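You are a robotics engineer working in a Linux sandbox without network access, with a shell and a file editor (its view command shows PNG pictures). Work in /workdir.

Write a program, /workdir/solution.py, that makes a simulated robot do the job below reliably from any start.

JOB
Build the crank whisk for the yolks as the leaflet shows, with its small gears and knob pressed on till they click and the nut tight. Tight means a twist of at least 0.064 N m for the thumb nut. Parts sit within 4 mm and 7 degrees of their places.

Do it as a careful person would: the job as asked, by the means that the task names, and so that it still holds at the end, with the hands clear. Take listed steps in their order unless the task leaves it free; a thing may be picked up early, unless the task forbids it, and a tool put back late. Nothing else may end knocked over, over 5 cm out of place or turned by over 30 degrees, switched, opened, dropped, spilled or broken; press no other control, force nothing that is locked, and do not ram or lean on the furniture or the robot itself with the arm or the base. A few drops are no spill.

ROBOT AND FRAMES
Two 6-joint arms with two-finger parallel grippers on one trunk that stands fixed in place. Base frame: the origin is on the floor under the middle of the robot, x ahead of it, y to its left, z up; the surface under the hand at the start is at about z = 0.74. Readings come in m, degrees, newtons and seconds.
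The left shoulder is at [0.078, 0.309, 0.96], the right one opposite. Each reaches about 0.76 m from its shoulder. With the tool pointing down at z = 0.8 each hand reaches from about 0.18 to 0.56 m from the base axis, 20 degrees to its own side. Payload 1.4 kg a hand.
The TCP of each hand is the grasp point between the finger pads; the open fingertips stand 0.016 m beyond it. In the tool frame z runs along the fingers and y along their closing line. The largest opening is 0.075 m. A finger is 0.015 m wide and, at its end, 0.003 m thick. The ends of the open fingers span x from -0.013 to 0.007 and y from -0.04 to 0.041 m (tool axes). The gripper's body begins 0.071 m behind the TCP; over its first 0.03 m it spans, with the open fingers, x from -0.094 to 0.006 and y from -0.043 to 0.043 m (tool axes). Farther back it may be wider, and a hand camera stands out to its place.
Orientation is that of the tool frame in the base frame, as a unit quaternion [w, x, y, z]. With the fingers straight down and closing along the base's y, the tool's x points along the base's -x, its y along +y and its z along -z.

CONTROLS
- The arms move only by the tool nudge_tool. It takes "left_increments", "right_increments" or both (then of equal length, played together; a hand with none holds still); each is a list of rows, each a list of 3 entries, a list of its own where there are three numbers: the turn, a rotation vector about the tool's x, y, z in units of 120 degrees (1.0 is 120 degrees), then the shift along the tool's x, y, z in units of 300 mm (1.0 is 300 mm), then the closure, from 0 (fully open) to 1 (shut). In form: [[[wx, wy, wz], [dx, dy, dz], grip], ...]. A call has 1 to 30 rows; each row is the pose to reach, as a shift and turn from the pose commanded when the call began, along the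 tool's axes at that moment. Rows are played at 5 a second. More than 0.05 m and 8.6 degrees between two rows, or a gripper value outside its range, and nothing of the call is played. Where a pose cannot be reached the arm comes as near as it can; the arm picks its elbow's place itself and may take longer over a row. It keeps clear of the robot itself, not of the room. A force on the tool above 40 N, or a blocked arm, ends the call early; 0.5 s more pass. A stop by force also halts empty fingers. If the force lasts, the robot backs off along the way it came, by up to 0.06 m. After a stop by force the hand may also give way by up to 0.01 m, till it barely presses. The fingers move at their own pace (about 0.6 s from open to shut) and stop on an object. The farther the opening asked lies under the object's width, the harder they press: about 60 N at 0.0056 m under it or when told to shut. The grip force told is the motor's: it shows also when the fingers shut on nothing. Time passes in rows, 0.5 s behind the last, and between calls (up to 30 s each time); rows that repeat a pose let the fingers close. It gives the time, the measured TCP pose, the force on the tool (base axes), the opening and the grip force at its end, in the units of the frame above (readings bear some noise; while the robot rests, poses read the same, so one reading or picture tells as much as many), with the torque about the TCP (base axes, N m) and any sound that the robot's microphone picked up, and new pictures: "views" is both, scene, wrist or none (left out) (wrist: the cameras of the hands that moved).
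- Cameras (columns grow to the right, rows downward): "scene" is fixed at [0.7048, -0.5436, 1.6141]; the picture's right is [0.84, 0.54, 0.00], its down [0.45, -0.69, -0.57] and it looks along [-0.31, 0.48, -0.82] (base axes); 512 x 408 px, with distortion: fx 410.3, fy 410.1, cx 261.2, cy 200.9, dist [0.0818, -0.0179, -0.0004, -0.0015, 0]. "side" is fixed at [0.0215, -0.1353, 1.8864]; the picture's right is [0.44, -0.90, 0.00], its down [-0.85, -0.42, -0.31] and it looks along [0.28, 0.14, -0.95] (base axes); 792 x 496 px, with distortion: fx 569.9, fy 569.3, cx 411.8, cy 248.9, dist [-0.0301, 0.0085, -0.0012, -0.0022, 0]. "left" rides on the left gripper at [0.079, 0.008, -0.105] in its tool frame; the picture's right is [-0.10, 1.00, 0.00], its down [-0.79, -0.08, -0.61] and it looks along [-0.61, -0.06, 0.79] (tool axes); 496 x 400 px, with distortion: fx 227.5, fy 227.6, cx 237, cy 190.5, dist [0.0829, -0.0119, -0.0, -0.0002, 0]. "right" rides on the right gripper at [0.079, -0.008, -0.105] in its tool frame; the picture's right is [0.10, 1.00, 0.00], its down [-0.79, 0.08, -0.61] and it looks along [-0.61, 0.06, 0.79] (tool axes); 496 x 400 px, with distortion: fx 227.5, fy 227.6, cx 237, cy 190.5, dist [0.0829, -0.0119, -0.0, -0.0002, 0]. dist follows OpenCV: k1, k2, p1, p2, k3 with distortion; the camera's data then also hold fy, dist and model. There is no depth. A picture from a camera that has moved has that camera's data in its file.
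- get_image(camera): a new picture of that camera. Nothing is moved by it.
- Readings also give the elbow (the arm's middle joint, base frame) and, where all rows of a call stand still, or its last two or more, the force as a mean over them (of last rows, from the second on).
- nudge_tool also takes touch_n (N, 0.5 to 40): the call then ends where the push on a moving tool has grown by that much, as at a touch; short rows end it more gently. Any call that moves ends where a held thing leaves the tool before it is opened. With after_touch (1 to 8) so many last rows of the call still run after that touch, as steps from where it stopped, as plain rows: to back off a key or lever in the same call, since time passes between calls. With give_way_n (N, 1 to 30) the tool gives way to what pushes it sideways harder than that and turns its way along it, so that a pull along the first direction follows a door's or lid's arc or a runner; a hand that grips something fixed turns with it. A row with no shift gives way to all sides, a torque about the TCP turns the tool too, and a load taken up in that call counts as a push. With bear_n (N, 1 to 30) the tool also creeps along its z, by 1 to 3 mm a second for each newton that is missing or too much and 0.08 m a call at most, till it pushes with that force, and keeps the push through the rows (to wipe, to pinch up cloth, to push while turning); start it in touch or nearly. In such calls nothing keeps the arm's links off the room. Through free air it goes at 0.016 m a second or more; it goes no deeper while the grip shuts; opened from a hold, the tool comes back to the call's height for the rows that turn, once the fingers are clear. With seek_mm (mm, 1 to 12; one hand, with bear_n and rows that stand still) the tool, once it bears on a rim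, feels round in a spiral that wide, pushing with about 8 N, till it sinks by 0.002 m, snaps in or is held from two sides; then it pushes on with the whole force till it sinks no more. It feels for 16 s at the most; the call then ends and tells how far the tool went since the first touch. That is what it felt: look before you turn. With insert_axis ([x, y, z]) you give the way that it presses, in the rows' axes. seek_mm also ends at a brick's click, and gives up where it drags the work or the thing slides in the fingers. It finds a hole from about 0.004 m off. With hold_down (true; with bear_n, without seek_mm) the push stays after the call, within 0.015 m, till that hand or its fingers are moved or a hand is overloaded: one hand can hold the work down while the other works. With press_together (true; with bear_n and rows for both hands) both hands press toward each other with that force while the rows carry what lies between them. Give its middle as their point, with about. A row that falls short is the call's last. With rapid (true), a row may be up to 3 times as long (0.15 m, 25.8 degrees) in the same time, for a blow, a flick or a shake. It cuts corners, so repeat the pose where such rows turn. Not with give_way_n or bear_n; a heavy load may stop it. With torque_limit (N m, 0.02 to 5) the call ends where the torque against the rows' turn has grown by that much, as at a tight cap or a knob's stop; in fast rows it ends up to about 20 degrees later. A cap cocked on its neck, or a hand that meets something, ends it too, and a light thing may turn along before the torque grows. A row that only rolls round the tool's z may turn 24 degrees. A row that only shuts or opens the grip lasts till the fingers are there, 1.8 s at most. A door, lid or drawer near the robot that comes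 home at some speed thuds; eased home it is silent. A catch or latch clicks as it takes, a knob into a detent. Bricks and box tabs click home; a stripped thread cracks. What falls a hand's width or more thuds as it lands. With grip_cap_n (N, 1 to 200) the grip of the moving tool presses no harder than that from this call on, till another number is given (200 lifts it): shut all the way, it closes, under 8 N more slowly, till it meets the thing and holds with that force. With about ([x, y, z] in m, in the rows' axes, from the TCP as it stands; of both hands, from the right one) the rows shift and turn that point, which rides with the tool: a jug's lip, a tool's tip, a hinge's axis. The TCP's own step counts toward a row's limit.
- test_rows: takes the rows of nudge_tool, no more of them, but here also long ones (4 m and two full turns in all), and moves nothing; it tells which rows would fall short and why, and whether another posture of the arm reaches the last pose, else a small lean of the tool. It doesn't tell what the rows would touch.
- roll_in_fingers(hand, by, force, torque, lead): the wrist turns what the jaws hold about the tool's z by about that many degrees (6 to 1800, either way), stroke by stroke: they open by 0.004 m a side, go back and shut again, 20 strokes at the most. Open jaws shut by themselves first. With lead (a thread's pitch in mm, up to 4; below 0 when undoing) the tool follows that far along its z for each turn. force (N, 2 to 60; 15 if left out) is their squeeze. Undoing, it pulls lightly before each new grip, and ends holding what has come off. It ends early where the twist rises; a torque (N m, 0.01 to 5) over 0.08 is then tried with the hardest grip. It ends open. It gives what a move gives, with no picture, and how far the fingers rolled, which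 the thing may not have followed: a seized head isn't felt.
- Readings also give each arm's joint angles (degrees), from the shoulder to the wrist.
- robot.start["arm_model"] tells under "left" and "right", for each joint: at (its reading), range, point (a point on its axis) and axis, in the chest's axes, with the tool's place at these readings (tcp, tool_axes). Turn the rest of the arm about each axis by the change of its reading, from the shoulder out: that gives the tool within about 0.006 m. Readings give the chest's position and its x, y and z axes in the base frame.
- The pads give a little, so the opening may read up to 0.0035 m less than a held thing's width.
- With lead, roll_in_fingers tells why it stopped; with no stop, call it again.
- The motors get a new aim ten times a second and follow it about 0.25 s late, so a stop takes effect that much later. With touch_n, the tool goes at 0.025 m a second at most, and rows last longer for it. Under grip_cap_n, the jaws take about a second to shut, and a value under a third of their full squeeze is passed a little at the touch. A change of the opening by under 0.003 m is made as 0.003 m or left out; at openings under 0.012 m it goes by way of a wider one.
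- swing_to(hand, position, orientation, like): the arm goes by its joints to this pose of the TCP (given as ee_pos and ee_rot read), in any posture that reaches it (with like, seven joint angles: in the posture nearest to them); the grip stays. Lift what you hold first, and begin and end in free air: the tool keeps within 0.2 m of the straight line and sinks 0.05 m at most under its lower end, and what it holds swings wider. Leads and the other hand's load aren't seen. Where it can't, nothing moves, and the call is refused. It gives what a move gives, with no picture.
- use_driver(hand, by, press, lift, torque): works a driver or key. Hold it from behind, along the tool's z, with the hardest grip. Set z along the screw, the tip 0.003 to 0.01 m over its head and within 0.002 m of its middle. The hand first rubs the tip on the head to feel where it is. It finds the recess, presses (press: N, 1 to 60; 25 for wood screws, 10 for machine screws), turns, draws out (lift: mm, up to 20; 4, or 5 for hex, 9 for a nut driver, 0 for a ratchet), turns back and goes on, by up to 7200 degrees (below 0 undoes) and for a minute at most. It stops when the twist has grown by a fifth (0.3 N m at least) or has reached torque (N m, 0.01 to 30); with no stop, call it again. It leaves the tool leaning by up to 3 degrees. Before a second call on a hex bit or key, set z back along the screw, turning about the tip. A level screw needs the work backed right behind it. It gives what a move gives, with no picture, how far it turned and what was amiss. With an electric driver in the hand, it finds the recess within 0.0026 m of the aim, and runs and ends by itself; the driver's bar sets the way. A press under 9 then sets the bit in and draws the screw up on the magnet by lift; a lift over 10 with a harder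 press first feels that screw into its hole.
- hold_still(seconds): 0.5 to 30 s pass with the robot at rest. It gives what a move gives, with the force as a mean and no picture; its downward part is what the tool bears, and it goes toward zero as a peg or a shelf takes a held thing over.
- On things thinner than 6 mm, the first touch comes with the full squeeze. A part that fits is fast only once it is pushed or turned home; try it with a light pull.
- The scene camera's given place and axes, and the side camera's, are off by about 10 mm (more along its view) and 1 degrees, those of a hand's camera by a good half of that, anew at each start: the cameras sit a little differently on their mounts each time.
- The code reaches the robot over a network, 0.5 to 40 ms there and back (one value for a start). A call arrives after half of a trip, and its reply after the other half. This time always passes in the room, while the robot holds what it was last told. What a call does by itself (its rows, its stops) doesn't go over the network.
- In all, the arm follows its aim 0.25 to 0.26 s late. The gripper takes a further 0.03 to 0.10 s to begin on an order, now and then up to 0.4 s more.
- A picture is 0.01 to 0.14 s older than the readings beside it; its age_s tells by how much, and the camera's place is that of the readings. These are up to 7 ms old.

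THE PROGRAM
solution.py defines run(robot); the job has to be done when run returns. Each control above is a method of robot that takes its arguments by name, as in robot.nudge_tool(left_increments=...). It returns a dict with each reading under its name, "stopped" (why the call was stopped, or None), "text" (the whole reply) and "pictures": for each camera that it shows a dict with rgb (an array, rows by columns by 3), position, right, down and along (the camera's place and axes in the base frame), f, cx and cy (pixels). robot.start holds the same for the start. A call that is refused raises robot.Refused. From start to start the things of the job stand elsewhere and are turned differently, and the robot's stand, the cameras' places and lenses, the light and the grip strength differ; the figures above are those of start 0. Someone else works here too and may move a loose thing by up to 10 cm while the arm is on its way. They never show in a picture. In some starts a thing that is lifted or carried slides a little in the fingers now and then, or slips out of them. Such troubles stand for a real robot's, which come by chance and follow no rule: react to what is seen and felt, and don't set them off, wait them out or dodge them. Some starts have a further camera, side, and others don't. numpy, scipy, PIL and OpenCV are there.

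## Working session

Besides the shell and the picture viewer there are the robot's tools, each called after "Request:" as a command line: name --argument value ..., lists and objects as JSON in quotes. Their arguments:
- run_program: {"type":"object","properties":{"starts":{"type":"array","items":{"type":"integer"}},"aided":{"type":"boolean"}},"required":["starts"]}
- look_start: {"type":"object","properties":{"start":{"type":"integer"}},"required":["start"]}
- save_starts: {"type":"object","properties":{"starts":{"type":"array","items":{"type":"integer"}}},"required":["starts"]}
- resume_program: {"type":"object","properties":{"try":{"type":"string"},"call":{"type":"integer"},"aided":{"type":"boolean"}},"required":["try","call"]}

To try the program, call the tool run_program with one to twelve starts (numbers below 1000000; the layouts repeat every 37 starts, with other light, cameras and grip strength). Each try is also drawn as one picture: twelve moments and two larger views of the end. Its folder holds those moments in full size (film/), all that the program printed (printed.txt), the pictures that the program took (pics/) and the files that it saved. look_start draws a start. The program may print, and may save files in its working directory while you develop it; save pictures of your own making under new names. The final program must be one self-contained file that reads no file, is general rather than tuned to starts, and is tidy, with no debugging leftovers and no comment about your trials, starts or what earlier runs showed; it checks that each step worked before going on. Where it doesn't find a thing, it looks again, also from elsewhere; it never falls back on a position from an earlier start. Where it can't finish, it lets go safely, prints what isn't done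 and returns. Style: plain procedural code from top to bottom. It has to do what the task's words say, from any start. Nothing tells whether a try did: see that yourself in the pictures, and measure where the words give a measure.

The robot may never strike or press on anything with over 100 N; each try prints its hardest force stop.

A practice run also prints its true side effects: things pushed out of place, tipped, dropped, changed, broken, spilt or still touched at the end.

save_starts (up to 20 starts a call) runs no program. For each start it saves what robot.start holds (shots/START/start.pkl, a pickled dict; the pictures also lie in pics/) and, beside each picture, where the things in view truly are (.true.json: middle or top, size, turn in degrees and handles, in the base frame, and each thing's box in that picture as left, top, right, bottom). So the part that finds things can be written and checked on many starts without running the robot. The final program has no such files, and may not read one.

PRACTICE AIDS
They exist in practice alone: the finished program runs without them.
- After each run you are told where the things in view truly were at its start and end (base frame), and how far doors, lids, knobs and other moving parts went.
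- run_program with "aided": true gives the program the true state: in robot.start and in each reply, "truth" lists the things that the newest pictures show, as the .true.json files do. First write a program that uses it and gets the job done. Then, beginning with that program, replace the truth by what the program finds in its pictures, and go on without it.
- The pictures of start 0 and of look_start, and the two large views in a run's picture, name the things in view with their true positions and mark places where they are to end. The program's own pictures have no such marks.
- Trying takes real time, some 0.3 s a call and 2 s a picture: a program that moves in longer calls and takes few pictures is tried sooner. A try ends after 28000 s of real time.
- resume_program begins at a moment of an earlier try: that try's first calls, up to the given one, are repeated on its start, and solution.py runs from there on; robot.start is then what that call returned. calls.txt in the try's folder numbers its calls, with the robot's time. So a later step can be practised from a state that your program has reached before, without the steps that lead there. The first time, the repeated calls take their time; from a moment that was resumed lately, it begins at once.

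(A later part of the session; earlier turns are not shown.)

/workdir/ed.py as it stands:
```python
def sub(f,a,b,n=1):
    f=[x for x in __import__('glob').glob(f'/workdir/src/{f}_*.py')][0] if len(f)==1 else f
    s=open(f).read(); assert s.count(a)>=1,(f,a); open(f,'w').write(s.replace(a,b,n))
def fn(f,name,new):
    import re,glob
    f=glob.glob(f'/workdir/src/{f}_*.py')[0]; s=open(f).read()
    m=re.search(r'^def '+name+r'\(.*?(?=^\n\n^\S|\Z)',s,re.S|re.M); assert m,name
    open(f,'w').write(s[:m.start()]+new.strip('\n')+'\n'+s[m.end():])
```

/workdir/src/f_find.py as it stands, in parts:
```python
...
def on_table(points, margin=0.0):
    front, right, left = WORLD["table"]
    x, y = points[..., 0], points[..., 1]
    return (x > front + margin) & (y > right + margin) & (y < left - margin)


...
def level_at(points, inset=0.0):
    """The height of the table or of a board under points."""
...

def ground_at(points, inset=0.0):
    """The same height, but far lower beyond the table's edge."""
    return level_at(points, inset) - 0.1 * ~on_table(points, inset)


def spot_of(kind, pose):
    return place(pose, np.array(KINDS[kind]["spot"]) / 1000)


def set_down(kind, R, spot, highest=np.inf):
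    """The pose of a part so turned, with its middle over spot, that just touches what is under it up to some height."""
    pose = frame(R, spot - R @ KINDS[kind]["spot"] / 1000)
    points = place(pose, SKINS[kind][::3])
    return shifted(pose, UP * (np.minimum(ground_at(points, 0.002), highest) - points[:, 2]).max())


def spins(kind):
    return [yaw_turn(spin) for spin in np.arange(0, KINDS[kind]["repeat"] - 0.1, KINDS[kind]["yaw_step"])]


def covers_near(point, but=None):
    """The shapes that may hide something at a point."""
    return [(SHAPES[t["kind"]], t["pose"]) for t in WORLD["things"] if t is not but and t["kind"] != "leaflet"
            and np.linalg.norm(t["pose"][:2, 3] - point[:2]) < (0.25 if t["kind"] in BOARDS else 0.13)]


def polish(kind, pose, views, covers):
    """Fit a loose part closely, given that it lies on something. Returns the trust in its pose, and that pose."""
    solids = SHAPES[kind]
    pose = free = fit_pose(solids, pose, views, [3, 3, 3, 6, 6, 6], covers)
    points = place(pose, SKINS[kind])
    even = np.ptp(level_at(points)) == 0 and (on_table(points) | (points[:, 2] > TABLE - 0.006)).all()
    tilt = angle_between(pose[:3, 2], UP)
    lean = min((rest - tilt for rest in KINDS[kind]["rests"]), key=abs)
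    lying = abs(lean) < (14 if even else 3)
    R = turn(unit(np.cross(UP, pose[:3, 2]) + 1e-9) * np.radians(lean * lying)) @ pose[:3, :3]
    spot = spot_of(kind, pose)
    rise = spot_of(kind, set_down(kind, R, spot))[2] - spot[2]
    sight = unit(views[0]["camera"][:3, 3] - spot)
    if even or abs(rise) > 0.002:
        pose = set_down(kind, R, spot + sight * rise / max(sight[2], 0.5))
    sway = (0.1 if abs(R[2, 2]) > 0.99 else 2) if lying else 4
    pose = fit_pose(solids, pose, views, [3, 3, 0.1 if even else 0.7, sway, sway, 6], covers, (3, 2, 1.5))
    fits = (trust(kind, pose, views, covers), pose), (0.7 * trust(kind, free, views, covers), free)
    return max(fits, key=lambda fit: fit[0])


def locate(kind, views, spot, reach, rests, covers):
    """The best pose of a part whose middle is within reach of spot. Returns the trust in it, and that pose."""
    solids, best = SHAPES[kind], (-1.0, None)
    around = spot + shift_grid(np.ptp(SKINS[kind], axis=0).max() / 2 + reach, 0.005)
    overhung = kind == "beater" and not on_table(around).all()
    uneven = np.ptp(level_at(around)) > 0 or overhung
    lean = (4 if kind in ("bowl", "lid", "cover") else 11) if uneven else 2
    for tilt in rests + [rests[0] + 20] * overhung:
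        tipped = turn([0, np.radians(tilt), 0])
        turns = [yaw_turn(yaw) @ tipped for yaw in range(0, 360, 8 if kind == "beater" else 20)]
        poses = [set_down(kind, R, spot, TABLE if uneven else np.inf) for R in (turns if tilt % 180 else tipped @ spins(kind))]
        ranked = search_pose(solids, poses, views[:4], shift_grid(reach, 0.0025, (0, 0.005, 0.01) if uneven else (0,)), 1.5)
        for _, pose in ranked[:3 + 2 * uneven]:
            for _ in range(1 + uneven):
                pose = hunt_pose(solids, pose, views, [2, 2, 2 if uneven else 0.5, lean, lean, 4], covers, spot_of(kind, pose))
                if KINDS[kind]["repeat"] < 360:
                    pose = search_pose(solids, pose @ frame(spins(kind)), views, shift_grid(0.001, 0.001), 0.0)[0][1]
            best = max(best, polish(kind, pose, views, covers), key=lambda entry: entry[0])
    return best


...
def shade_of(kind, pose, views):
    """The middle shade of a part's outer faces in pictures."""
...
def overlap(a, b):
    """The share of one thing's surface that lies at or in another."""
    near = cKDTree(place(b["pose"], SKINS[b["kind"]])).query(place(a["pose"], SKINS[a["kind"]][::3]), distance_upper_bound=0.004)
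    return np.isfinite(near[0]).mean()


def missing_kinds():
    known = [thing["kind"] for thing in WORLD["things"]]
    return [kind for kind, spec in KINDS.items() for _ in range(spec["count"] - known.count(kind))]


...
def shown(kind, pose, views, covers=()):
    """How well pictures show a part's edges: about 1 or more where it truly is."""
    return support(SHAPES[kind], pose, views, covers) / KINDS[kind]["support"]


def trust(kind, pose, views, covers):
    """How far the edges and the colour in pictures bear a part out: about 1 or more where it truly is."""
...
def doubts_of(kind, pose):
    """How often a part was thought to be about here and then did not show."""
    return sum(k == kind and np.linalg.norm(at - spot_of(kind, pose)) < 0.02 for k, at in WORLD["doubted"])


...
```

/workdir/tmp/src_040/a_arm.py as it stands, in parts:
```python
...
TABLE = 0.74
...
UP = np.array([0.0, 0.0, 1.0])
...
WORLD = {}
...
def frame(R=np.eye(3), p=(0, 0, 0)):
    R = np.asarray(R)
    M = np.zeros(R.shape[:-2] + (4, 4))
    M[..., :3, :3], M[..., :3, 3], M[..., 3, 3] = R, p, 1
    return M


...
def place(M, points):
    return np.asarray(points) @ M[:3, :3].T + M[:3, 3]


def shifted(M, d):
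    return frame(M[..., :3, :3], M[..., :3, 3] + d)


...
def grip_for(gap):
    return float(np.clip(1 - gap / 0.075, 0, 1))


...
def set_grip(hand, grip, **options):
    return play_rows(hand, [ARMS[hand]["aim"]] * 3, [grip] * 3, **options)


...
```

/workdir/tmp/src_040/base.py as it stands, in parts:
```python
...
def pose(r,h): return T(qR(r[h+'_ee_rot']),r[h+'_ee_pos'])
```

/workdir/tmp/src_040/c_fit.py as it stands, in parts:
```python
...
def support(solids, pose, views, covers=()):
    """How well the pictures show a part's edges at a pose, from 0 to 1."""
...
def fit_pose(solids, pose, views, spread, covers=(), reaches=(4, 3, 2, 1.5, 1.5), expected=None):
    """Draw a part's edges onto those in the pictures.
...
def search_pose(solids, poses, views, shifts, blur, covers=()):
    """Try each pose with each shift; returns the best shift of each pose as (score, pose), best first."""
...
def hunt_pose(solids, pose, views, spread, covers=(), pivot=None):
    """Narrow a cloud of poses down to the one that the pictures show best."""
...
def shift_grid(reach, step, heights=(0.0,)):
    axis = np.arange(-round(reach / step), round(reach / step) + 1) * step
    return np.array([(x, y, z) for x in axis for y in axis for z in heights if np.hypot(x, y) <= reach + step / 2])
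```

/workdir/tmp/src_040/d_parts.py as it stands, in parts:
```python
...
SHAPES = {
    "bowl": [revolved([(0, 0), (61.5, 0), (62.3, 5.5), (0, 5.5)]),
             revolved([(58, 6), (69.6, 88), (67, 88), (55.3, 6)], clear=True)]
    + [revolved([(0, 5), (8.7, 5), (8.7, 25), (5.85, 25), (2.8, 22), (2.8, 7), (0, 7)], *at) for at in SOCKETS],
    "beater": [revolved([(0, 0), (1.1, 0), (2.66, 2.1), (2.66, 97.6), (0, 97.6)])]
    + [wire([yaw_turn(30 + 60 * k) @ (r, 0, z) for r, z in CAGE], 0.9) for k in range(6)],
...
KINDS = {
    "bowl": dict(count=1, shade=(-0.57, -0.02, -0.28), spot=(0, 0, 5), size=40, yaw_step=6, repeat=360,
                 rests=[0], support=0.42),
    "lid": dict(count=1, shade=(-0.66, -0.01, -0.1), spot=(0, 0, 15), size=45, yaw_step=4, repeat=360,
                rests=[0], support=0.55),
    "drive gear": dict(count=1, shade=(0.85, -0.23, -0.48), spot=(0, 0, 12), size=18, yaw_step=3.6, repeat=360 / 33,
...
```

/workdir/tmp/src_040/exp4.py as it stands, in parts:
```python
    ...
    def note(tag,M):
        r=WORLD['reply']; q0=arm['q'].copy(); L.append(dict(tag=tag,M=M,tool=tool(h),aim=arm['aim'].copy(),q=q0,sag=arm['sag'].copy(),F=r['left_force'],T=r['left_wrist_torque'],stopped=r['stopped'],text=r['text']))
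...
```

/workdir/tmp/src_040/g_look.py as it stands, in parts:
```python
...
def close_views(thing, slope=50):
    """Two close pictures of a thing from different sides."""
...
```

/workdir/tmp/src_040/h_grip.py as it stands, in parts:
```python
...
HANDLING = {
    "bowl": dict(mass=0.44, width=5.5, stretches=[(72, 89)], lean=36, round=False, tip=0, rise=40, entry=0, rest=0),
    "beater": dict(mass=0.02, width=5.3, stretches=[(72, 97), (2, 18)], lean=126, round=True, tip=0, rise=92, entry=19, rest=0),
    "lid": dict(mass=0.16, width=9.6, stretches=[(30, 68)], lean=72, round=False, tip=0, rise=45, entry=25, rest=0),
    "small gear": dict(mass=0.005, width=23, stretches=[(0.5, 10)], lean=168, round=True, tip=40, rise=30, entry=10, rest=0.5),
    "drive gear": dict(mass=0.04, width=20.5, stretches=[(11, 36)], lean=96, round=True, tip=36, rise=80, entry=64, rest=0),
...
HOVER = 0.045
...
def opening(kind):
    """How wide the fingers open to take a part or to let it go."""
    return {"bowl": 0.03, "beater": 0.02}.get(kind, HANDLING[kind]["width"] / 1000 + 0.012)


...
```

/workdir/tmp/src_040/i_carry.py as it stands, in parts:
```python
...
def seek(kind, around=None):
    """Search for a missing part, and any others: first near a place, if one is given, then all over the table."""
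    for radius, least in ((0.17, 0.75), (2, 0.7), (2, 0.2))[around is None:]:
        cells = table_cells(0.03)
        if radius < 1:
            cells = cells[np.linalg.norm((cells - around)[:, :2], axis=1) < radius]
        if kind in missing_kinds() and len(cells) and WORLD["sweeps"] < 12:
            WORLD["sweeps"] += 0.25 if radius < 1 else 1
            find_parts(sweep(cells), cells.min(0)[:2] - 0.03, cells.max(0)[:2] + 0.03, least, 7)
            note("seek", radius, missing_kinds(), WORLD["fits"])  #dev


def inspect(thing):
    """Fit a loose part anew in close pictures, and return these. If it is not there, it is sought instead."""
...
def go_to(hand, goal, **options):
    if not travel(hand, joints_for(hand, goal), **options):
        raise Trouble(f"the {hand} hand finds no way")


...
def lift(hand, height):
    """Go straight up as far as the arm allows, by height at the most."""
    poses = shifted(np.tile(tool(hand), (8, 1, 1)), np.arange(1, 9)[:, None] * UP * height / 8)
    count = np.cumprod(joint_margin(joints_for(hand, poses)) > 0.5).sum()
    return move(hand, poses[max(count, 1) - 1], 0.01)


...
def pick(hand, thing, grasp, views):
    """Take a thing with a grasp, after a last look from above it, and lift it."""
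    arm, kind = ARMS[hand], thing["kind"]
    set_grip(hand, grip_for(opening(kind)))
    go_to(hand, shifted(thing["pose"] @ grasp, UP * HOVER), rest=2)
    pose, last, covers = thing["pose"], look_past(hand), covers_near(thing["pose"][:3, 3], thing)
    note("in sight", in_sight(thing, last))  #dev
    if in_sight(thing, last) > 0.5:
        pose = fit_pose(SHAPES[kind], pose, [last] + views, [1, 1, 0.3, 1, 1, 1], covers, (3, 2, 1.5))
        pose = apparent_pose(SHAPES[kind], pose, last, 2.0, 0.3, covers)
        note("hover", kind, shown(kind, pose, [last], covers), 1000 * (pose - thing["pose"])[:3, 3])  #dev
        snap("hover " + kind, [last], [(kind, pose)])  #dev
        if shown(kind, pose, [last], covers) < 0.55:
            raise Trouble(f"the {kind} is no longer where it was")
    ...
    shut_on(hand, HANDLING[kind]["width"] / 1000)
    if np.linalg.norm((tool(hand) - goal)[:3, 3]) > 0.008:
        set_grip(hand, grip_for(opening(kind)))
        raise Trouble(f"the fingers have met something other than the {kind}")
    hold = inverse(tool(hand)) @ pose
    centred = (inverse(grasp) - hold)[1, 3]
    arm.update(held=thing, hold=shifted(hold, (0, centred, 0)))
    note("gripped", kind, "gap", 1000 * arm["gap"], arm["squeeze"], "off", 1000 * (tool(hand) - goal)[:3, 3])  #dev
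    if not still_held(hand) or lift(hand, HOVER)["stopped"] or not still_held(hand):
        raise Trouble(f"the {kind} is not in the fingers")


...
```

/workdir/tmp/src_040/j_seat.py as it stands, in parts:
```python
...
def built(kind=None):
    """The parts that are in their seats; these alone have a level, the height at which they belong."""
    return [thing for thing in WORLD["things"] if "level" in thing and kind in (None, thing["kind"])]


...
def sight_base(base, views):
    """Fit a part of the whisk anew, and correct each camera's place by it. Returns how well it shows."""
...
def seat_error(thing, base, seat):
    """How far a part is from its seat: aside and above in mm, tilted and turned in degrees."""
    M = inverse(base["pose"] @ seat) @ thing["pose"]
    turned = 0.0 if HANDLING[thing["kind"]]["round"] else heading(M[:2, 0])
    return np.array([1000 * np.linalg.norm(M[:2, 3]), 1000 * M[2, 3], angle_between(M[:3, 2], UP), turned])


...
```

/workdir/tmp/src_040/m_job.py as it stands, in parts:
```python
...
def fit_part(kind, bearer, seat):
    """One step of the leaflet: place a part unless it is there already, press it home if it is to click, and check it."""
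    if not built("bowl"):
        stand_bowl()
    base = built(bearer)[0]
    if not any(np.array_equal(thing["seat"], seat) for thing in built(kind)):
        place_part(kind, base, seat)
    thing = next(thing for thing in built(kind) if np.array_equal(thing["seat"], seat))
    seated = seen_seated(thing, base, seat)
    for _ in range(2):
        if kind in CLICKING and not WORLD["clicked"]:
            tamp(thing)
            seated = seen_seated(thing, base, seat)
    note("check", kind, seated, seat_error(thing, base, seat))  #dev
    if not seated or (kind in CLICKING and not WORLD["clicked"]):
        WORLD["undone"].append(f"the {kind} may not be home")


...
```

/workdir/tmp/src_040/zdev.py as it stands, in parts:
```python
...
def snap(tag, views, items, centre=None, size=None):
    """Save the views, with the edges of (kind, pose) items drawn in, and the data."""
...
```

```bash
cd /workdir; python3 - <<'EOF'
from ed import *
fn('f','trust','''def trust(kind, pose, views, covers):
    """How far the edges and the colour in pictures bear a part out: about 1 or more where it truly is.
    Any long straight edge bears out much of a beater, but does so as well where that is slid along its axis."""
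    edges = shown(kind, pose, views, covers)
    if kind == "beater":
        wires = [support(SHAPES[kind][1:], shifted(pose, pose[:3, 2] * slide), views, covers) for slide in (0, -0.009, 0.009)]
        return min(1.15 * edges, (wires[0] - 0.8 * np.mean(wires[1:])) / 0.155)
    usual = KINDS[kind]["shade"] or (0, 0, 0)
    off = np.linalg.norm((shade_of(kind, pose, views) - usual) * (1, 1, 0.3 * bool(KINDS[kind]["shade"])))
    return edges / (1 + (off / (0.3 + 0.55 * np.linalg.norm(usual[:2]))) ** 4)
''')
EOF
ls runs/0[234]*/survey.pkl | tr '\n' ' ' | sed 's/runs.//g; s/.survey.pkl//g'; (python3 ev.py -v 029_start17 040_start74 040_start93 029_start24 030_start19 040_start78 038_start58 040_start95 040_start77 030_start18 > tmp/ev1.txt 2>&1 &); cat src/j_seat.py
```

```text
025_start2 025_start3 025_start4 025_start5 025_start6 025_start7 026_start2 026_start3 026_start6 026_start7 026_start8 026_start9 027_start10 027_start11 027_start12 027_start13 027_start14 027_start15 027_start16 027_start2 027_start7 029_start16 029_start17 029_start18 029_start19 029_start20 029_start21 029_start22 029_start23 029_start24 029_start25 030_start17 030_start18 030_start19 030_start26 030_start27 030_start28 030_start29 030_start30 030_start31 030_start32 033_start0 033_start1 033_start3 033_start33 033_start34 033_start35 033_start36 033_start4 033_start5 033_start6 037_start34 037_start35 037_start45 037_start46 037_start47 037_start48 037_start50 037_start6 038_start39 038_start44 038_start49 038_start51 038_start52 038_start53 038_start57 038_start58 038_start59 038_start83 040_start74 040_start75 040_start77 040_start78 040_start79 040_start91 040_start92 040_start93 040_start95 040_start97 

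def in_mm(x, y, z, yaw=0.0):
    return frame(yaw_turn(yaw), np.array([x, y, z]) / 1000)


def built(kind=None):
    """The parts that are in their seats; these alone have a level, the height at which they belong."""
    return [thing for thing in WORLD["things"] if "level" in thing and kind in (None, thing["kind"])]


def move_whisk(base, pose):
    """Note that one part of the whisk stands in a new pose, and with it all that it bears or holds fast."""
    change = pose @ inverse(base["pose"])
    for thing in {"crank": [base] + built("knob"), "cover": [base]}.get(base["kind"], built()):
        thing["pose"] = pose if thing is base else change @ thing["pose"]


def align_views(solids, pose, views, doubt, covers):
    """Correct each camera's place, which may be some mm off, by where it shows a thing."""
    shifts = []  #dev
    for view in views:
        seen = apparent_pose(solids, pose, view, doubt, 0.7 * doubt, covers)
        view["camera"] = pose @ inverse(seen) @ view["camera"]
        shifts.append((1000 * (seen - pose)[:3, 3]).round(1).tolist())  #dev
    return shifts  #dev


def sight_base(base, views):
    """Fit a part of the whisk anew, and correct each camera's place by it. Returns how well it shows."""
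    if base["kind"] == "crank":
        return sight_crank(views) if sight_base(built("lid")[0], views) > 0.4 else 0.0
    casings = [kind for kind in CASINGS if built(kind) and base["kind"] == "lid"]
    solids = sum((CASINGS[kind] for kind in casings), SHAPES[base["kind"]])
    covers = [cover for cover in covers_near(base["pose"][:3, 3], base) if not any(cover[0] is SHAPES[kind] for kind in casings)]
    before = base["pose"]  #dev
    upright = frame(yaw_turn(heading(base["pose"][:2, 0])), np.r_[base["pose"][:2, 3], base["level"]])
    spread = [2.5, 2.5, 0.05, 0.02, 0.02, 3]
    pose = track_pose(solids, upright, views, spread, covers)
    if base["kind"] == "lid":
        others = [pose @ frame(yaw_turn(yaw)) for yaw in np.r_[-24:-4:3, 6:25:3]]
        other = fit_pose(solids, search_pose(solids, others, views, shift_grid(0.001, 0.001), 1.0, covers)[0][1], views, spread, covers)
        if support(solids, other, views, covers) > 1.05 * support(solids, pose, views, covers):
            pose = other
    move_whisk(base, pose)
    shifts = (  #dev
    align_views(solids, base["pose"], views, 1.2, covers)
    )  #dev
    note("  base", base["kind"], support(solids, base["pose"], views, covers) / KINDS[base["kind"]]["support"], (twist_between(before, base["pose"]) * np.r_[[1000] * 3, [57.3] * 3])[[0, 1, 5]], shifts)  #dev
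    return support(solids, base["pose"], views, covers) / KINDS[base["kind"]]["support"]


def sight_part(thing, base):
    """Fit a part on the whisk anew in close pictures. False if it does not show there."""
    kind, solids, views = thing["kind"], SHAPES[thing["kind"]], close_views(thing, 35)
    sight_base(base, views)
    covers = covers_near(thing["pose"][:3, 3], thing)
    pose = hunt_pose(solids, thing["pose"], views, [1, 1, 1.5, 2, 2, 3], covers)
    pose = fit_pose(solids, pose, views, [2, 2, 2, 2, 2, 5], covers, (3, 2, 1.5))
    note("sight", kind, shown(kind, pose, views, covers), 1000 * (inverse(base["pose"]) @ pose)[:3, 3])  #dev
    snap("check " + kind, views, [(kind, pose), (base["kind"], base["pose"])])  #dev
    if shown(kind, pose, views, covers) < 0.5:
        return False
    thing["pose"] = pose
    return True


def sight_crank(views):
    """Fit the crank anew, however far it has turned on the lid's post. Returns how well it shows."""
    crank, solids = built("crank")[0], SHAPES["crank"]
    post, own = built("lid")[0]["pose"] @ in_mm(*POST, 51.5), frame(crank["pose"][:3, :3])
    covers = covers_near(post[:3, 3], crank)
    spread, start = [0.6, 0.6, 0.3, 0.8, 0.8, 2.5], shifted(own, post[:3, 3])
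    pose = track_pose(solids, start, views, spread, covers)
    if shown("crank", pose, views, covers) < 0.85:
        covers = [cover for cover in covers if cover[0] is not SHAPES["knob"] or not built("knob")]
        poses = [shifted(frame(yaw_turn(yaw)) @ own, post[:3, 3]) for yaw in range(0, 360, 3)]
        others = [track_pose(solids, other, views, spread, covers)
                  for _, other in search_pose(solids, poses, views, np.zeros((1, 3)), 1.0, covers)[:3]]
        pose = max([pose] + others, key=lambda option: support(solids, option, views, covers) * (1.1 if option is pose else 1))
    move_whisk(crank, pose)
    shifts = (  #dev
    align_views(solids, pose, views, 1.2, covers)
    )  #dev
    note("  base crank", np.array([shown("crank", pose, [v], covers) for v in views]), Rotation.from_matrix((inverse(post) @ pose)[:3, :3]).as_euler("ZYX", degrees=True), shifts)  #dev
    return shown("crank", pose, views, covers)


def fit_hold(hand, views, doubt):
    """Fit how a hand holds its part; doubt is how many mm it may have slid. Returns how well it shows."""
    arm, back = ARMS[hand], inverse(tool(hand))
    kind, hold = arm["held"]["kind"], arm["hold"]
    solids = SHAPES[kind]
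    covers = [(shape, back @ pose) for shape, pose in covers_near(tool(hand)[:3, 3], arm["held"])]
    for view in views:
        edge_field(view)
    views = [dict(view, camera=back @ view["camera"]) for view in views]
    for _ in range(2 if doubt > 1 else 0):
        hold = hunt_pose(solids, hold, views, [doubt, 0.6, doubt, 1.5, 2 * doubt, 1.5], covers, 0.01 * UP)
        if KINDS[kind]["repeat"] < 360:
            hold = search_pose(solids, hold @ frame(spins(kind)), views, np.zeros((1, 3)), 0.0)[0][1]
    hold = track_pose(solids, hold, views, [1.5, 1.2, 1.5, 2, 3, 2], covers, 0.01 * UP)
    score = shown(kind, hold, views, covers)
    note("  hold", kind, score, twist_between(arm["hold"], hold) * np.r_[[1000] * 3, [57.3] * 3])  #dev
    arm["hold"], arm["held"]["pose"] = hold, tool(hand) @ hold
    return score


def seat_goal(hand, base, seat):
    """The tool pose that brings the held part home; a round part keeps its present turn."""
    arm = ARMS[hand]
    pose = base["pose"] @ seat
    if HANDLING[arm["held"]["kind"]]["round"]:
        pose = pose @ frame(yaw_turn(heading((inverse(pose) @ tool(hand) @ arm["hold"])[:2, 0])))
    return pose @ inverse(arm["hold"])


def seat_error(thing, base, seat):
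    """How far a part is from its seat: aside and above in mm, tilted and turned in degrees."""
    M = inverse(base["pose"] @ seat) @ thing["pose"]
    turned = 0.0 if HANDLING[thing["kind"]]["round"] else heading(M[:2, 0])
    return np.array([1000 * np.linalg.norm(M[:2, 3]), 1000 * M[2, 3], angle_between(M[:3, 2], UP), turned])


def sight_seat(hand, base, doubt):
    """Measure the whisk and the held part with both cameras. Returns how well each shows."""
    arm, watcher = ARMS[hand], OTHER[hand]
    thing = arm["held"]
    thing["pose"] = tool(hand) @ arm["hold"]
    distance = np.linalg.norm((tool(hand) - tool(watcher) @ camera_mount(watcher))[:3, 3])
    views = [look_past(hand), look_past(watcher, distance + 0.012)]
    scores = sight_base(base, views), fit_hold(hand, views, doubt)
    snap("seat " + thing["kind"], views, [(thing["kind"], thing["pose"]), (base["kind"], base["pose"])], thing["pose"][:3, 3] + UP * 0.005, 0.16 if thing["kind"] in ("lid", "cover") else 0.09)  #dev
    return scores


def find_whisk():
    """Search the table for the whisk where it no longer shows in its place. Returns how far it has moved."""
    main = (built("lid") or built("bowl"))[0]
    kind, spot = main["kind"], spot_of(main["kind"], main["pose"])
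    cells = table_cells(0.03)
    views = sweep(cells[np.linalg.norm((cells - spot)[:, :2], axis=1) < 0.18] * (1, 1, 0) + spot * UP)
    views = sorted(views, key=lambda view: np.linalg.norm(view["camera"][:3, 3] - spot))
    poses = [shifted(frame(yaw_turn(yaw), main["pose"][:3, 3]), d) for d in shift_grid(0.1, 0.04)
             for yaw in heading(main["pose"][:2, 0]) + np.arange(-40, 41, 10)]
    ranked = search_pose(SHAPES[kind], poses, views[:4], shift_grid(0.03, 0.004), 2.0)
    poses = [hunt_pose(SHAPES[kind], pose, views, [3, 3, 0.5, 0.3, 0.3, 8]) for _, pose in ranked[:5]] + [main["pose"]]
    move_whisk(main, max(poses, key=lambda pose: support(SHAPES[kind], pose, views)))
    note("find whisk", 1000 * (spot_of(kind, main["pose"]) - spot))  #dev
    sight_base(main, close_views(main))
    return np.linalg.norm(spot_of(kind, main["pose"]) - spot)


def watch(hand, goal, seat_pose):
    """Bring the other hand's camera to see the held part enter its seat, from the side."""
    arm = ARMS[hand]
    thing, spec = arm["held"], HANDLING[arm["held"]["kind"]]
    near = shifted(goal, UP * (spec["entry"] + 4) / 1000)
    points = skin_points(thing["kind"], near @ arm["hold"], 80)
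    points = np.r_[points[np.argsort(points[:, 2])[:50]], [seat_pose[:3, 3] + UP * spec["entry"] / 1000] * 15]
    beside = [joints_for(hand, pose) for pose in (near, goal, shifted(goal, UP * (spec["rise"] / 1000 + 0.02)))]
    distance = 0.14 + 0.45 * np.ptp(SKINS[thing["kind"]], axis=0).max()
    peer([OTHER[hand]], points, distance, 30, near @ camera_mount(hand), thing, beside)


def hover_over(hand, base, seat):
    """Carry the held part to high over its seat and measure both. Returns the tool pose that brings it home."""
    arm = ARMS[hand]
    kind, hold = arm["held"]["kind"], arm["hold"]
    rise = HANDLING[kind]["rise"] / 1000
    goal = carry_goal(hand, base["pose"] @ seat, rise)[1]
    go_to(hand, shifted(goal, UP * rise))
    watch(hand, goal, base["pose"] @ seat)
    base_shown, part_shown = sight_seat(hand, base, 2.5)
    if part_shown < 0.7:
        arm["hold"] = hold
        base_shown, part_shown = sight_seat(hand, base, 6)
    if part_shown < 0.5:
        raise Trouble(f"the {kind} does not sit right in the fingers")
    if base_shown < (0.7 if base["kind"] == "crank" else 0.4):
        raise Lost("the whisk is not where it was")
    return seat_goal(hand, base, seat)


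def line_up(hand, base, seat):
    """Bring the held part to just over its seat, with the other hand's camera watching."""
    arm = ARMS[hand]
    kind = arm["held"]["kind"]
    rise, entry = HANDLING[kind]["rise"] / 1000, HANDLING[kind]["entry"] / 1000 + 0.004
    for last in (False, True):
        goal = hover_over(hand, base, seat)
        postures = joints_for(hand, np.array([goal, shifted(goal, UP * entry)]))
        note("  room", joint_margin(postures), 1000 * hand_room(goal[None], hand_balls(arm["gap"]), obstacles()), carry_goal(hand, base["pose"] @ seat, rise)[0])  #dev
        if joint_margin(postures).min() > 0.5 and hand_room(goal[None], hand_balls(arm["gap"]), obstacles())[0] > -0.0025:
            break
        if last or carry_goal(hand, base["pose"] @ seat, rise)[0] > 30:
            raise Trouble(f"the {kind} cannot be brought home as it is held")
    if arms_apart(hand, postures).min() < 0.005:
        watch(hand, goal, base["pose"] @ seat)
    settle(hand, shifted(goal, UP * rise), 0.0015)
    if not lower(hand, goal, np.arange(entry, rise, 0.025)[::-1]):
        raise Trouble(f"something is in the way of the {kind}")


def aim(hand, base, seat):
    """Hold the part exactly over its seat, by sight."""
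    arm = ARMS[hand]
    entry = UP * (HANDLING[arm["held"]["kind"]]["entry"] + 4) / 1000
    for _ in range(3):
        goal = shifted(seat_goal(hand, base, seat), entry)
        settle(hand, goal, 0.001)
        meant = goal @ arm["hold"], base["pose"]
        sight_seat(hand, base, 1)
        change = twist_between(meant[0], goal @ arm["hold"]) - twist_between(meant[1], base["pose"])
        note("  change", change * np.r_[[1000] * 3, [57.3] * 3])  #dev
        if np.linalg.norm(change[:2]) < 0.001 and np.linalg.norm(change[3:5]) < 0.02:
            break
    settle(hand, shifted(seat_goal(hand, base, seat), entry))
```

```bash
cd /workdir; for f in runs/02[5-9]_*/log.txt runs/0[34]*/log.txt; do grep -H -B1 "left the\|slipped\|leaves the\|no longer in\|not in the fingers" $f | grep TROUBLE | cut -c1-220; done | head -30; grep -h TROUBLE runs/0[34]*/log.txt | sed 's/^\[[^]]*\] //' | cut -c1-70 | sort | uniq -c | sort -rn | head -30
```

```text
runs/025_start3/log.txt:[139 112s] TROUBLE the beater is not in the fingers ['attempt', 'fit_part', 'fetch', 'pick']
runs/025_start3/log.txt:[1657 227s] TROUBLE the right arm was stopped on its way: stopped in row 13 (right hand): the held thing left the tool; the commanded pose is now the measured one ['attempt', 'fit_part', 'fetch', 
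runs/025_start6/log.txt:[192 122s] TROUBLE the left arm was stopped on its way: stopped in row 10 (left hand): the held thing left the tool; the commanded pose is now the measured one ['attempt', 'fit_part', 'line_up', '
runs/025_start6/log.txt:[349 162s] TROUBLE the beater is not in the fingers ['attempt', 'fit_part', 'fetch', 'pick']
runs/025_start7/log.txt:[142 110s] TROUBLE the beater is not in the fingers ['attempt', 'fit_part', 'fetch', 'pick']
runs/026_start3/log.txt:[213 194s] TROUBLE the beater is not in the fingers ['attempt', 'fit_part', 'fetch', 'pick']
runs/026_start3/log.txt:[242 212s] TROUBLE the beater is not in the fingers ['attempt', 'fit_part', 'fetch', 'pick']
runs/026_start9/log.txt:[272 222s] TROUBLE the left arm was stopped on its way: stopped in row 1 (left hand): the held thing left the tool; the commanded pose is now the measured one ['attempt', 'fit_part', 'line_up', 'g
runs/026_start9/log.txt:[599 336s] TROUBLE the small gear is not in the fingers ['attempt', 'fit_part', 'fetch', 'pick']
runs/027_start11/log.txt:[472 270s] TROUBLE the cover is not in the fingers ['attempt', 'fit_part', 'fetch', 'pick']
runs/027_start15/log.txt:[556 281s] TROUBLE the cover is not in the fingers ['attempt', 'fit_part', 'fetch', 'pick']
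runs/027_start16/log.txt:[269 215s] TROUBLE the beater is not in the fingers ['attempt', 'fit_part', 'fetch', 'pick']
runs/027_start16/log.txt:[303 225s] TROUBLE the beater is not in the fingers ['attempt', 'fit_part', 'fetch', 'pick']
runs/027_start16/log.txt:[368 246s] TROUBLE the beater is not in the fingers ['attempt', 'fit_part', 'fetch', 'pick']
runs/029_start16/log.txt:[477 296s] TROUBLE the drive gear is not in the fingers ['attempt', 'fit_part', 'fetch', 'pick']
runs/029_start16/log.txt:[602 385s] TROUBLE the cover is not in the fingers ['attempt', 'fit_part', 'fetch', 'pick']
runs/029_start17/log.txt:[2414 1149s] TROUBLE the beater is not in the fingers ['attempt', 'fit_part', 'fetch', 'pick']
runs/029_start19/log.txt:[271 285s] TROUBLE the beater is not in the fingers ['attempt', 'fit_part', 'fetch', 'pick']
runs/029_start19/log.txt:[461 358s] TROUBLE the left arm was stopped on its way: stopped in row 9 (left hand): the held thing left the tool; the commanded pose is now the measured one ['attempt', 'fit_part', 'line_up', '
runs/029_start19/log.txt:[600 430s] TROUBLE the small gear is not in the fingers ['attempt', 'fit_part', 'fetch', 'pick']
runs/029_start19/log.txt:[646 456s] TROUBLE the small gear is not in the fingers ['attempt', 'fit_part', 'fetch', 'pick']
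runs/030_start19/log.txt:[712 322s] TROUBLE the cover is not in the fingers ['attempt', 'fit_part', 'fetch', 'pick']
runs/030_start19/log.txt:[752 327s] TROUBLE the cover is not in the fingers ['attempt', 'fit_part', 'fetch', 'pick']
runs/030_start29/log.txt:[160 135s] TROUBLE the beater is not in the fingers ['attempt', 'fit_part', 'fetch', 'pick']
runs/033_start35/log.txt:[172 165s] TROUBLE the left arm was stopped on its way: stopped in row 20 (left hand): the held thing left the tool; the commanded pose is now the measured one ['attempt', 'fit_part', 'line_up', 
runs/033_start4/log.txt:[214 158s] TROUBLE the left arm was stopped on its way: stopped in row 7 (left hand): the held thing left the tool; the commanded pose is now the measured one ['attempt', 'fit_part', 'fetch', 'put
runs/033_start4/log.txt:[684 255s] TROUBLE the cover is not in the fingers ['attempt', 'fit_part', 'fetch', 'pick']
runs/037_start45/log.txt:[204 105s] TROUBLE the right arm was stopped on its way: stopped in row 8 (right hand): the held thing left the tool; the commanded pose is now the measured one ['attempt', 'fit_part', 'stand_bow
runs/037_start45/log.txt:[849 201s] TROUBLE the small gear is not in the fingers ['attempt', 'fit_part', 'fetch', 'pick']
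runs/037_start45/log.txt:[984 219s] TROUBLE the drive gear is not in the fingers ['attempt', 'fit_part', 'fetch', 'pick']
     24 TROUBLE no beater is to be seen ['attempt', 'fit_part', 'place_part', 
     11 TROUBLE no way to take the small gear ['attempt', 'fit_part', 'place_p
      8 TROUBLE the whisk is not where it was ['attempt', 'fit_part', 'line_up
      5 TROUBLE the small gear is no longer where it was ['attempt', 'fit_part
      4 TROUBLE the small gear cannot be brought home as it is held ['attempt'
      4 TROUBLE no camera can get a view ['attempt', 'recover', 'put_aside', '
      3 TROUBLE the cover is not in the fingers ['attempt', 'fit_part', 'fetch
      2 TROUBLE the small gear is not in the fingers ['attempt', 'fit_part', '
      2 TROUBLE the fingers do not get round the beater ['attempt', 'fit_part'
      2 TROUBLE something pushes the fingers off the knob ['attempt', 'fit_par
      2 TROUBLE something is in the way to the knob ['attempt', 'fit_part', 'p
      2 TROUBLE no camera can get a view ['attempt', 'square_cover', 'twist_of
      1 TROUBLE there is no room to turn the nut ['attempt', 'fit_part', 'scre
      1 TROUBLE the whisk is not where it was ['attempt', 'fit_part', 'place_p
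      1 TROUBLE the right hand finds no way ['attempt', 'fit_part', 'place_par
      1 TROUBLE the right arm was stopped on its way: stopped in row 9 (right 
      1 TROUBLE the right arm was stopped on its way: stopped in row 8 (right 
      1 TROUBLE the right arm was stopped on its way: stopped in row 15 (right
      1 TROUBLE the nut is not tight ['attempt', 'screw_down']
      1 TROUBLE the left hand was stopped: stopped in row 1 (left hand): the h
      1 TROUBLE the left arm was stopped on its way: stopped in row 7 (left ha
      1 TROUBLE the left arm was stopped on its way: stopped in row 20 (left h
      1 TROUBLE the knob is no longer where it was ['attempt', 'fit_part', 'pl
      1 TROUBLE the fingers do not get round the knob ['attempt', 'fit_part', 
      1 TROUBLE the drive gear is not in the fingers ['attempt', 'fit_part', '
      1 TROUBLE the cover stands turned ['attempt', 'square_cover']
      1 TROUBLE the cover is no longer where it was ['attempt', 'fit_part', 'f
      1 TROUBLE the cover does not go into its seat ['attempt', 'fit_part', 'p
      1 TROUBLE the beater is not in the fingers ['attempt', 'fit_part', 'plac
      1 TROUBLE the beater is not in the fingers ['attempt', 'fit_part', 'fetc
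```

```bash
cd /workdir; cat src/zdev.py; cat ed.py; cat B L build.sh final.sh
```

```text
# ---- dev helpers
import pickle, time, json, os, glob, traceback
np.set_printoptions(precision=2, suppress=True, linewidth=200, legacy='1.25')
DEV = dict(calls=0, n=0, t0=time.time())
STD = ['time_s', 'chest position', 'chest axes'] + [h + '_' + k for h in SIDE for k in ('ee_pos', 'ee_rot', 'force', 'wrist_torque', 'finger_gap', 'finger_force', 'joint angles', 'elbow', 'mean force')]
class Counted:
    def __init__(s, r): s.r = r; s.start = r.start; s.Refused = r.Refused
    def __getattr__(s, k):
        f = getattr(s.r, k)
        def g(**a):
            DEV['calls'] += 1; r = f(**a); DEV['time'] = r.get('time_s', 0)
            if 'truth' in r: DEV['truth'] = r['truth']
            odd = [l for l in r['text'].split('\n') if l.split(':')[0] not in STD and 'joints allow' not in l and 'stops so far' not in l]
            if odd and k not in ('get_image', 'test_rows'): note('  >', k[:5], ' | '.join(odd)[:400])
            return r
        return g
def note(*a):
    with open('log.txt', 'a') as f: print(f"[{DEV['calls']} {time.process_time():.0f}s]", *[round(float(x), 3) if isinstance(x, (float, np.floating)) else x for x in a], file=f)
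def slim(V): return [{k: x for k, x in v.items() if k not in ('features', 'matches', 'fields', 'clear')} for v in V]
def keep_survey(V, misfit):
    note('survey', len(V), misfit); tr = WORLD['robot'].start.get('truth')
    if tr is None: return
    for t in WORLD['robot'].get_image(camera='scene')['truth']:
        if not any(u['name'] == t['name'] and np.linalg.norm(np.subtract(u['centre'], t['centre'])) < .01 for u in tr): tr.append(t)
    pickle.dump((slim(V), tr, {h: (ARMS[h]['errors'], ARMS[h]['mount']) for h in SIDE}), open('survey.pkl', 'wb'))
def checkpoint(tag):
    W = {k: v for k, v in WORLD.items() if k not in ('robot', 'reply', 'trees')}
    pickle.dump((W, ARMS, DEV.get('time')), open(f"ck_{DEV['calls']}.pkl", 'wb')); note('CHECKPOINT', tag)
def restore(robot):
    """After resume_program: load the checkpoint named in /workdir/ck.txt (try call)."""
    if robot.start.get('time_s', 9) < 5: return False
    run, call = open('/workdir/ck.txt').read().split()
    W, A, T = pickle.load(open(f'/workdir/runs/{run}/ck_{call}.pkl', 'rb'))
    WORLD.update(W); ARMS.update(A); [t.setdefault('level', TABLE) for t in W['things'] if t.get('built')]; [(a.setdefault('barred', False), a.setdefault('trail', [a['q']])) for a in A.values()]; DEV['calls'] = int(call); note('restored', run, call); return True
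def virt(v, P, size, px=300, gamma=.75):
    eye = v['camera'][:3, 3]; d = unit(P - eye); r = unit(np.cross(d, UP)); dn = np.cross(d, r); a = (np.arange(px) - px / 2 + .5) * size / px
    uv = project(v, P + a[None, :, None] * r + a[:, None, None] * dn).astype(np.float32)
    im = cv2.remap(v['rgb'], uv, None, cv2.INTER_CUBIC); im = (255 * (im / 255) ** gamma).astype(np.uint8)
    def to(Q):
        X = np.asarray(Q) - eye; X = X / (X @ d)[..., None] * np.linalg.norm(P - eye); return np.stack([X @ r, X @ dn], -1) * px / size + px / 2 - .5
    return im, to
def snap(tag, views, items, centre=None, size=None):
    """Save the views, with the edges of (kind, pose) items drawn in, and the data."""
    DEV['n'] += 1; name = f"s{DEV['calls']:04d}_{tag.replace(' ', '')}"; ims = []
    centre = spot_of(*items[0]) if centre is None else centre; size = size or max(.07, 1.3 * np.ptp(SKINS[items[0][0]], axis=0).max())
    for v in views:
        im, to = virt(v, centre, size); raw = im.copy()
        for (kind, pose), col in zip(items, [(255, 0, 255), (255, 255, 0), (0, 255, 0)]):
            P, _ = part_edges(SHAPES[kind], pose, v, [(SHAPES[k], M) for k, M in items if M is not pose]); P = P[sample(v['clear'], project(v, P)) > .99]
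            for p in to(P): cv2.circle(im, tuple(int(c) for c in np.round(p * 8)), 6, col, -1, cv2.LINE_AA, 3)
        cv2.putText(im, name[1:] + ' ' + v['hand'][0], (3, 12), 0, .4, (255, 255, 0)); ims += [raw, im]
    cv2.imwrite(name + '.jpg', np.concatenate(ims, 1)[..., ::-1])
    V = [dict({k: x for k, x in v.items() if k != 'fields'}, clear=v['clear'].astype(np.uint8), rgb=cv2.imencode('.png', v['rgb'])[1]) for v in views]
    import gzip; pickle.dump((V, items, WORLD['things'], WORLD['table'], DEV.get('truth')), gzip.open(name + '.pgz', 'wb', 1))
def weigh(hand, last):
    arm = ARMS[hand]; kind = arm['held']['kind']; u = load_lead(hand, last) / HANDLING[kind]['mass'] / FRICTION
    d = (last - arm['q'] + arm['sag'] + load_lead(hand, last)) / FRICTION
    with open('mass.txt', 'a') as f: print(DEV['calls'], kind, round(u @ d / (u @ u), 3), round(1 / np.linalg.norm(u), 3), np.degrees(last - arm['q']), np.degrees(arm['sag']), file=f)
def nut_truth(always=False):
    if not (DEV.get('nut') or always): return ''
    return [(t['name'][:7], t['yaw']) for t in WORLD['robot'].get_image(camera='scene').get('truth', []) if t['name'][:7] in ('thumb n', 'crank a', 'beating', 'gear li', 'gear co')]
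def judge():
    """Truth of the finished whisk in the lid's frame."""
    tr = []
    for cam in ('scene', 'left', 'right'):
        for t in WORLD['robot'].get_image(camera=cam).get('truth', []):
            if not any(u['name'] == t['name'] and u['centre'] == t['centre'] for u in tr): tr.append(t)
    B = [t for t in tr if t['name'] == 'beating bowl']
    if not B: return
    M = inverse(frame(yaw_turn(B[0]['yaw']), np.array(B[0]['centre']) - (0, 0, .044)))
    note('JUDGE', *[(t['name'].split()[-1][:5], *(1000 * place(M, t['centre'])).round().astype(int).tolist(), int(wrap(t['yaw'] - B[0]['yaw'])), t['tilt']) for t in tr if 'board' not in t['name'] and 'leaf' not in t['name'] and t is not B[0]])
DEV['nut'] = os.path.exists('/workdir/nut.txt')
_survey = survey
def survey():
    if not restore(WORLD['robot']): _survey(); checkpoint('survey')
def sub(f,a,b,n=1):
    f=[x for x in __import__('glob').glob(f'/workdir/src/{f}_*.py')][0] if len(f)==1 else f
    s=open(f).read(); assert s.count(a)>=1,(f,a); open(f,'w').write(s.replace(a,b,n))
def fn(f,name,new):
    import re,glob
    f=glob.glob(f'/workdir/src/{f}_*.py')[0]; s=open(f).read()
    m=re.search(r'^def '+name+r'\(.*?(?=^\n\n^\S|\Z)',s,re.S|re.M); assert m,name
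    open(f,'w').write(s[:m.start()]+new.strip('\n')+'\n'+s[m.end():])
#!/bin/bash
# B run: brief of a batch
for d in $(ls -dv /workdir/runs/$1_start*); do echo "== $(basename $d) $(tail -1 $d/log.txt | cut -d']' -f1)]"; grep -h 'TROUBLE\|CRASH\|lid twist\|cover twist\|BARRED\|RESYNC\|REACH\|leant\|find whisk\|thud\|crack' $d/log.txt | sed -E "s/'attempt', //; s/'fit_part', //; s/; the commanded pose is now the measured one//; s/ \[\('beating.*//" | cut -c1-170 | head -${N:-12}; done
#!/bin/bash
# L run-glob [from-call]: show logs
for d in /workdir/runs/$1; do echo "== $(basename $d)"; awk -v n=${2:-0} '{if ($0 ~ /^\[/) {split(substr($1,2),a," "); on=(a[1]+0>=n)}; if (on) print}' $d/log.txt | sed -E 's/ +/ /g; s/\[ /[/g' | cut -c1-${W:-220}; done
#!/bin/bash
# build.sh [extra files]: concatenates src/[a-y]_*.py and the extras into solution.py
cd /workdir; cat src/[a-y]_*.py "$@" > solution.py; python3 -m py_compile solution.py && wc -l solution.py
#!/bin/bash
# final.sh: builds the self-contained solution.py without dev lines
cd /workdir; cat src/[a-y]_*.py | grep -v '#dev$' > solution.py; python3 -m py_compile solution.py && wc -l solution.py; python3 -m pyflakes solution.py 2>/dev/null; grep -n 'note(\|snap(\|checkpoint(\|DEV\|traceback' solution.py
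```

```bash
cd /workdir; python3 - <<'EOF'
from ed import *
fn('f','ground_at','''def deck():
    """The middle and the radius of what a part would come to lie on if it fell into or onto the whisk."""
    for kind, height, radius in (("cover", 0.0194, 0.067), ("lid", 0.015, 0.068), ("bowl", 0.0055, 0.056)):
        for thing in built(kind):
            return place(thing["pose"], height * UP), radius
    return np.zeros(3), 0.0


def on_deck(points):
    middle, radius = deck()
    return (np.linalg.norm((points - middle)[..., :2], axis=-1) < radius) & (points[..., 2] > middle[2] - 0.03)


def ground_at(points, inset=0.0):
    """The height of the whisk's deck, the table or a board under points; far lower beyond the table's edge."""
    return np.where(on_deck(points), deck()[0][2], level_at(points, inset) - 0.1 * ~on_table(points, inset))
''')
sub('f','''    even = np.ptp(level_at(points)) == 0 and (on_table(points) | (points[:, 2] > TABLE - 0.006)).all()
''','''    propped = on_deck(spot_of(kind, pose))
    even = not propped and np.ptp(level_at(points)) == 0 and (on_table(points) | (points[:, 2] > TABLE - 0.006)).all()
''')
sub('f','''(0.7 * trust(kind, free, views, covers), free)''','''((0.95 if propped else 0.7) * trust(kind, free, views, covers), free)''')
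sub('f','''    uneven = np.ptp(level_at(around)) > 0 or overhung
''','''    uneven = np.ptp(level_at(around)) > 0 or overhung or on_deck(spot)
    highest = deck()[0][2] if on_deck(spot) else TABLE if uneven else np.inf
''')
sub('f','''set_down(kind, R, spot, TABLE if uneven else np.inf) for R''','''set_down(kind, R, spot, highest) for R''')
sub('i','''            note("seek", radius, missing_kinds(), WORLD["fits"])  #dev
''','''            note("seek", radius, missing_kinds(), WORLD["fits"])  #dev
            if kind in missing_kinds() and built("bowl") and (radius > 1 or np.linalg.norm((deck()[0] - around)[:2]) < radius):
                search_whisk(kind)
''')
sub('i','''"""Search for a missing part, and any others: first near a place, if one is given, then all over the table."""''','''"""Search the table and the whisk for a missing part: first near a place, if one is given, then all over."""''')
sub('i','''    set_grip(hand, grip_for(opening(kind)))
    go_to(hand, shifted(thing["pose"] @ grasp, UP * HOVER), rest=2)
''','''    hover = HOVER + 0.05 * (on_deck(spot_of(kind, thing["pose"])) and not built("lid"))
    set_grip(hand, grip_for(opening(kind)))
    go_to(hand, shifted(thing["pose"] @ grasp, UP * hover), rest=2)
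''')
sub('i','''lift(hand, HOVER)["stopped"]''','''lift(hand, hover)["stopped"]''')
sub('j','''def watch(hand, goal, seat_pose):''','''def search_whisk(kind):
    """Look for a missing part on the whisk's deck and on the way into its seat, and add it to the known things."""
    main = (built("lid") or built("bowl"))[0]
    views = close_views(main, 70) + close_views(main, 50)
    sight_base(main, views)
    middle, covers = deck()[0], covers_near(deck()[0])
    fits = [locate(kind, views, middle + d, 0.025, KINDS[kind]["rests"], covers) for d in shift_grid(0.035, 0.035)]
    wanted, base, seat = WORLD["step"]
    for height in (0, 0.5, 1) if kind == wanted else ():
        pose = shifted(base["pose"] @ seat, UP * height * HANDLING[kind]["entry"] / 1000)
        for _ in range(2):
            pose = hunt_pose(SHAPES[kind], pose, views, [2, 2, 3, 3, 3, 8], covers)
            if KINDS[kind]["repeat"] < 360:
                pose = search_pose(SHAPES[kind], pose @ frame(spins(kind)), views, shift_grid(0.001, 0.001), 0.0, covers)[0][1]
        pose = fit_pose(SHAPES[kind], pose, views, [2, 2, 2, 3, 3, 5], covers, (3, 2, 1.5))
        fits.append((trust(kind, pose, views, covers), pose))
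    things = [dict(kind=kind, pose=pose, trust=score * 0.8 ** doubts_of(kind, pose)) for score, pose in fits]
    things = [thing for thing in things if all(overlap(thing, twin) < 0.5 for twin in built(kind))]
    note("search whisk", kind, np.array([f[0] for f in fits]), len(things))  #dev
    for thing in sorted(things, key=lambda entry: -entry["trust"])[:1]:
        snap("deck " + kind, views, [(kind, thing["pose"])])  #dev
        if thing["trust"] > 0.7:
            WORLD["things"].append(thing)
            if kind == wanted and (np.abs(seat_error(thing, base, seat)) < (3.5, 3, 7, 25)).all():
                thing.update(level=base["level"] + seat[2, 3], seat=seat)
                WORLD["clicked"] = False


def watch(hand, goal, seat_pose):''')
sub('m','''    base = built(bearer)[0]
''','''    base = built(bearer)[0]
    WORLD["step"] = kind, base, seat
''')
EOF
grep -n "def built" src/*.py; cat tmp/ev1.txt; W=200 ./L 040_start78 500 | head -24; grep -n "^5[34][0-9] " runs/040_start78/calls.txt | cut -c1-150 | head -14
```

```text
src/j_seat.py:7:def built(kind=None):
029_start17 118s [ 0.2  -0.43  0.79] leaflet e=[ -0. -13.   0.] dtilt=72(0) dyaw=0 s=0.00
    [b.00 b1.44] [l1.33] [d1.22] [s1.60 s1.53] [n1.25] [k1.55] [c1.75] [b1.60 b.60 c1.41 b1.65]
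== 040_start78
[503 214s] in sight 1.0
[503 215s] hover beater 1.381 [2. -0.98 -1.66]
[514 215s] gripped beater gap 4.0 60.4 off [0.92 -0.27 0.58]
[524 216s] base bowl 1.241 [0.76 -0.03 0.39] [[-0.0, -0.0, 0.0], [-0.1, -0.0, 0.1]]
[524 217s] hold beater 1.598 [0.14 -0.42 2.67 3.5 1.21 0.39]
[524 217s] room [15.13 15.12] [6.85] 0.831
[534 217s] CHECKPOINT over beater
[538 218s] base bowl 1.013 [-0.04 0.26 1.46] [[0.1, -0.1, 0.0], [-0.3, -0.3, 0.3]]
[538 218s] hold beater 1.229 [0.03 0.01 0.1 -0.11 0.36 0.21]
[538 218s] change [0.07 -0.35 -0.04 0.41 -0.12 -1.39]
[540 218s] > nudge stopped in row 1 (left hand): the held thing left the tool; the commanded pose is now the measured one
[540 218s] TROUBLE the left hand was stopped: stopped in row 1 (left hand): the held thing left the tool; the commanded pose is now the measured one ['attempt', 'fit_part', 'place_part', 'aim', 'settl
[560 228s] seek 0.17 ['beater'] {'beater': ['b0.71', 'b0.00']}
[622 268s] seek 2 ['beater'] {'beater': ['b0.56', 'b0.00', 'b0.00', 'b0.00', 'b0.55', 'b0.00', 'b0.00', 'b0.00', 'b0.00']}
[658 269s] > nudge left hand out of reach, approached as far as the arm can: row 21 (row 21: the arm would meet the robot's body; short by 0.004 m and 2.0 degrees)
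[658 269s] REACH left [-80. 37. -0. -54. 36. -75.] 0.025 0.045 [-81. 38. 0. -55. 37. -77.]
[690 312s] seek 2 [] {'beater': ['b0.00', 'b0.00', 'b0.00', 'b0.00', 'b0.00', 'b0.54', 'b0.00', 'b0.00', 'b0.51']}
[696 313s] inspect crank [1.27, 1.27] trust 1.266 moved [0.34 0.68 0.04] tilt 0.043
[706 317s] inspect beater [1.13, 1.23] trust 1.226 moved [-0.99 3.78 -0.83] tilt 106.353
[706 319s] plan beater left direct 27.847 cost 10.786 lean 78 take 1.151 own 3.909 stage
[710 319s] in sight 1.0
[710 320s] hover beater 1.41 [0.98 -0.48 -0.31]
[723 320s] gripped beater gap 4.6 60.0 off [0.02 0.07 0.01]
530:530 773.4 s nudge_tool
531:531 773.4 s test_rows
532:532 775.6 s nudge_tool
533:533 775.6 s test_rows
534:534 777.8 s nudge_tool
535:535 777.8 s test_rows
536:536 779.1 s nudge_tool
537:537 779.2 s get_image
538:538 779.2 s get_image
539:539 780.6 s test_rows
540:540 781.2 s nudge_tool
541:541 782.0 s nudge_tool
542:542 782.0 s test_rows
543:543 783.7 s nudge_tool
```

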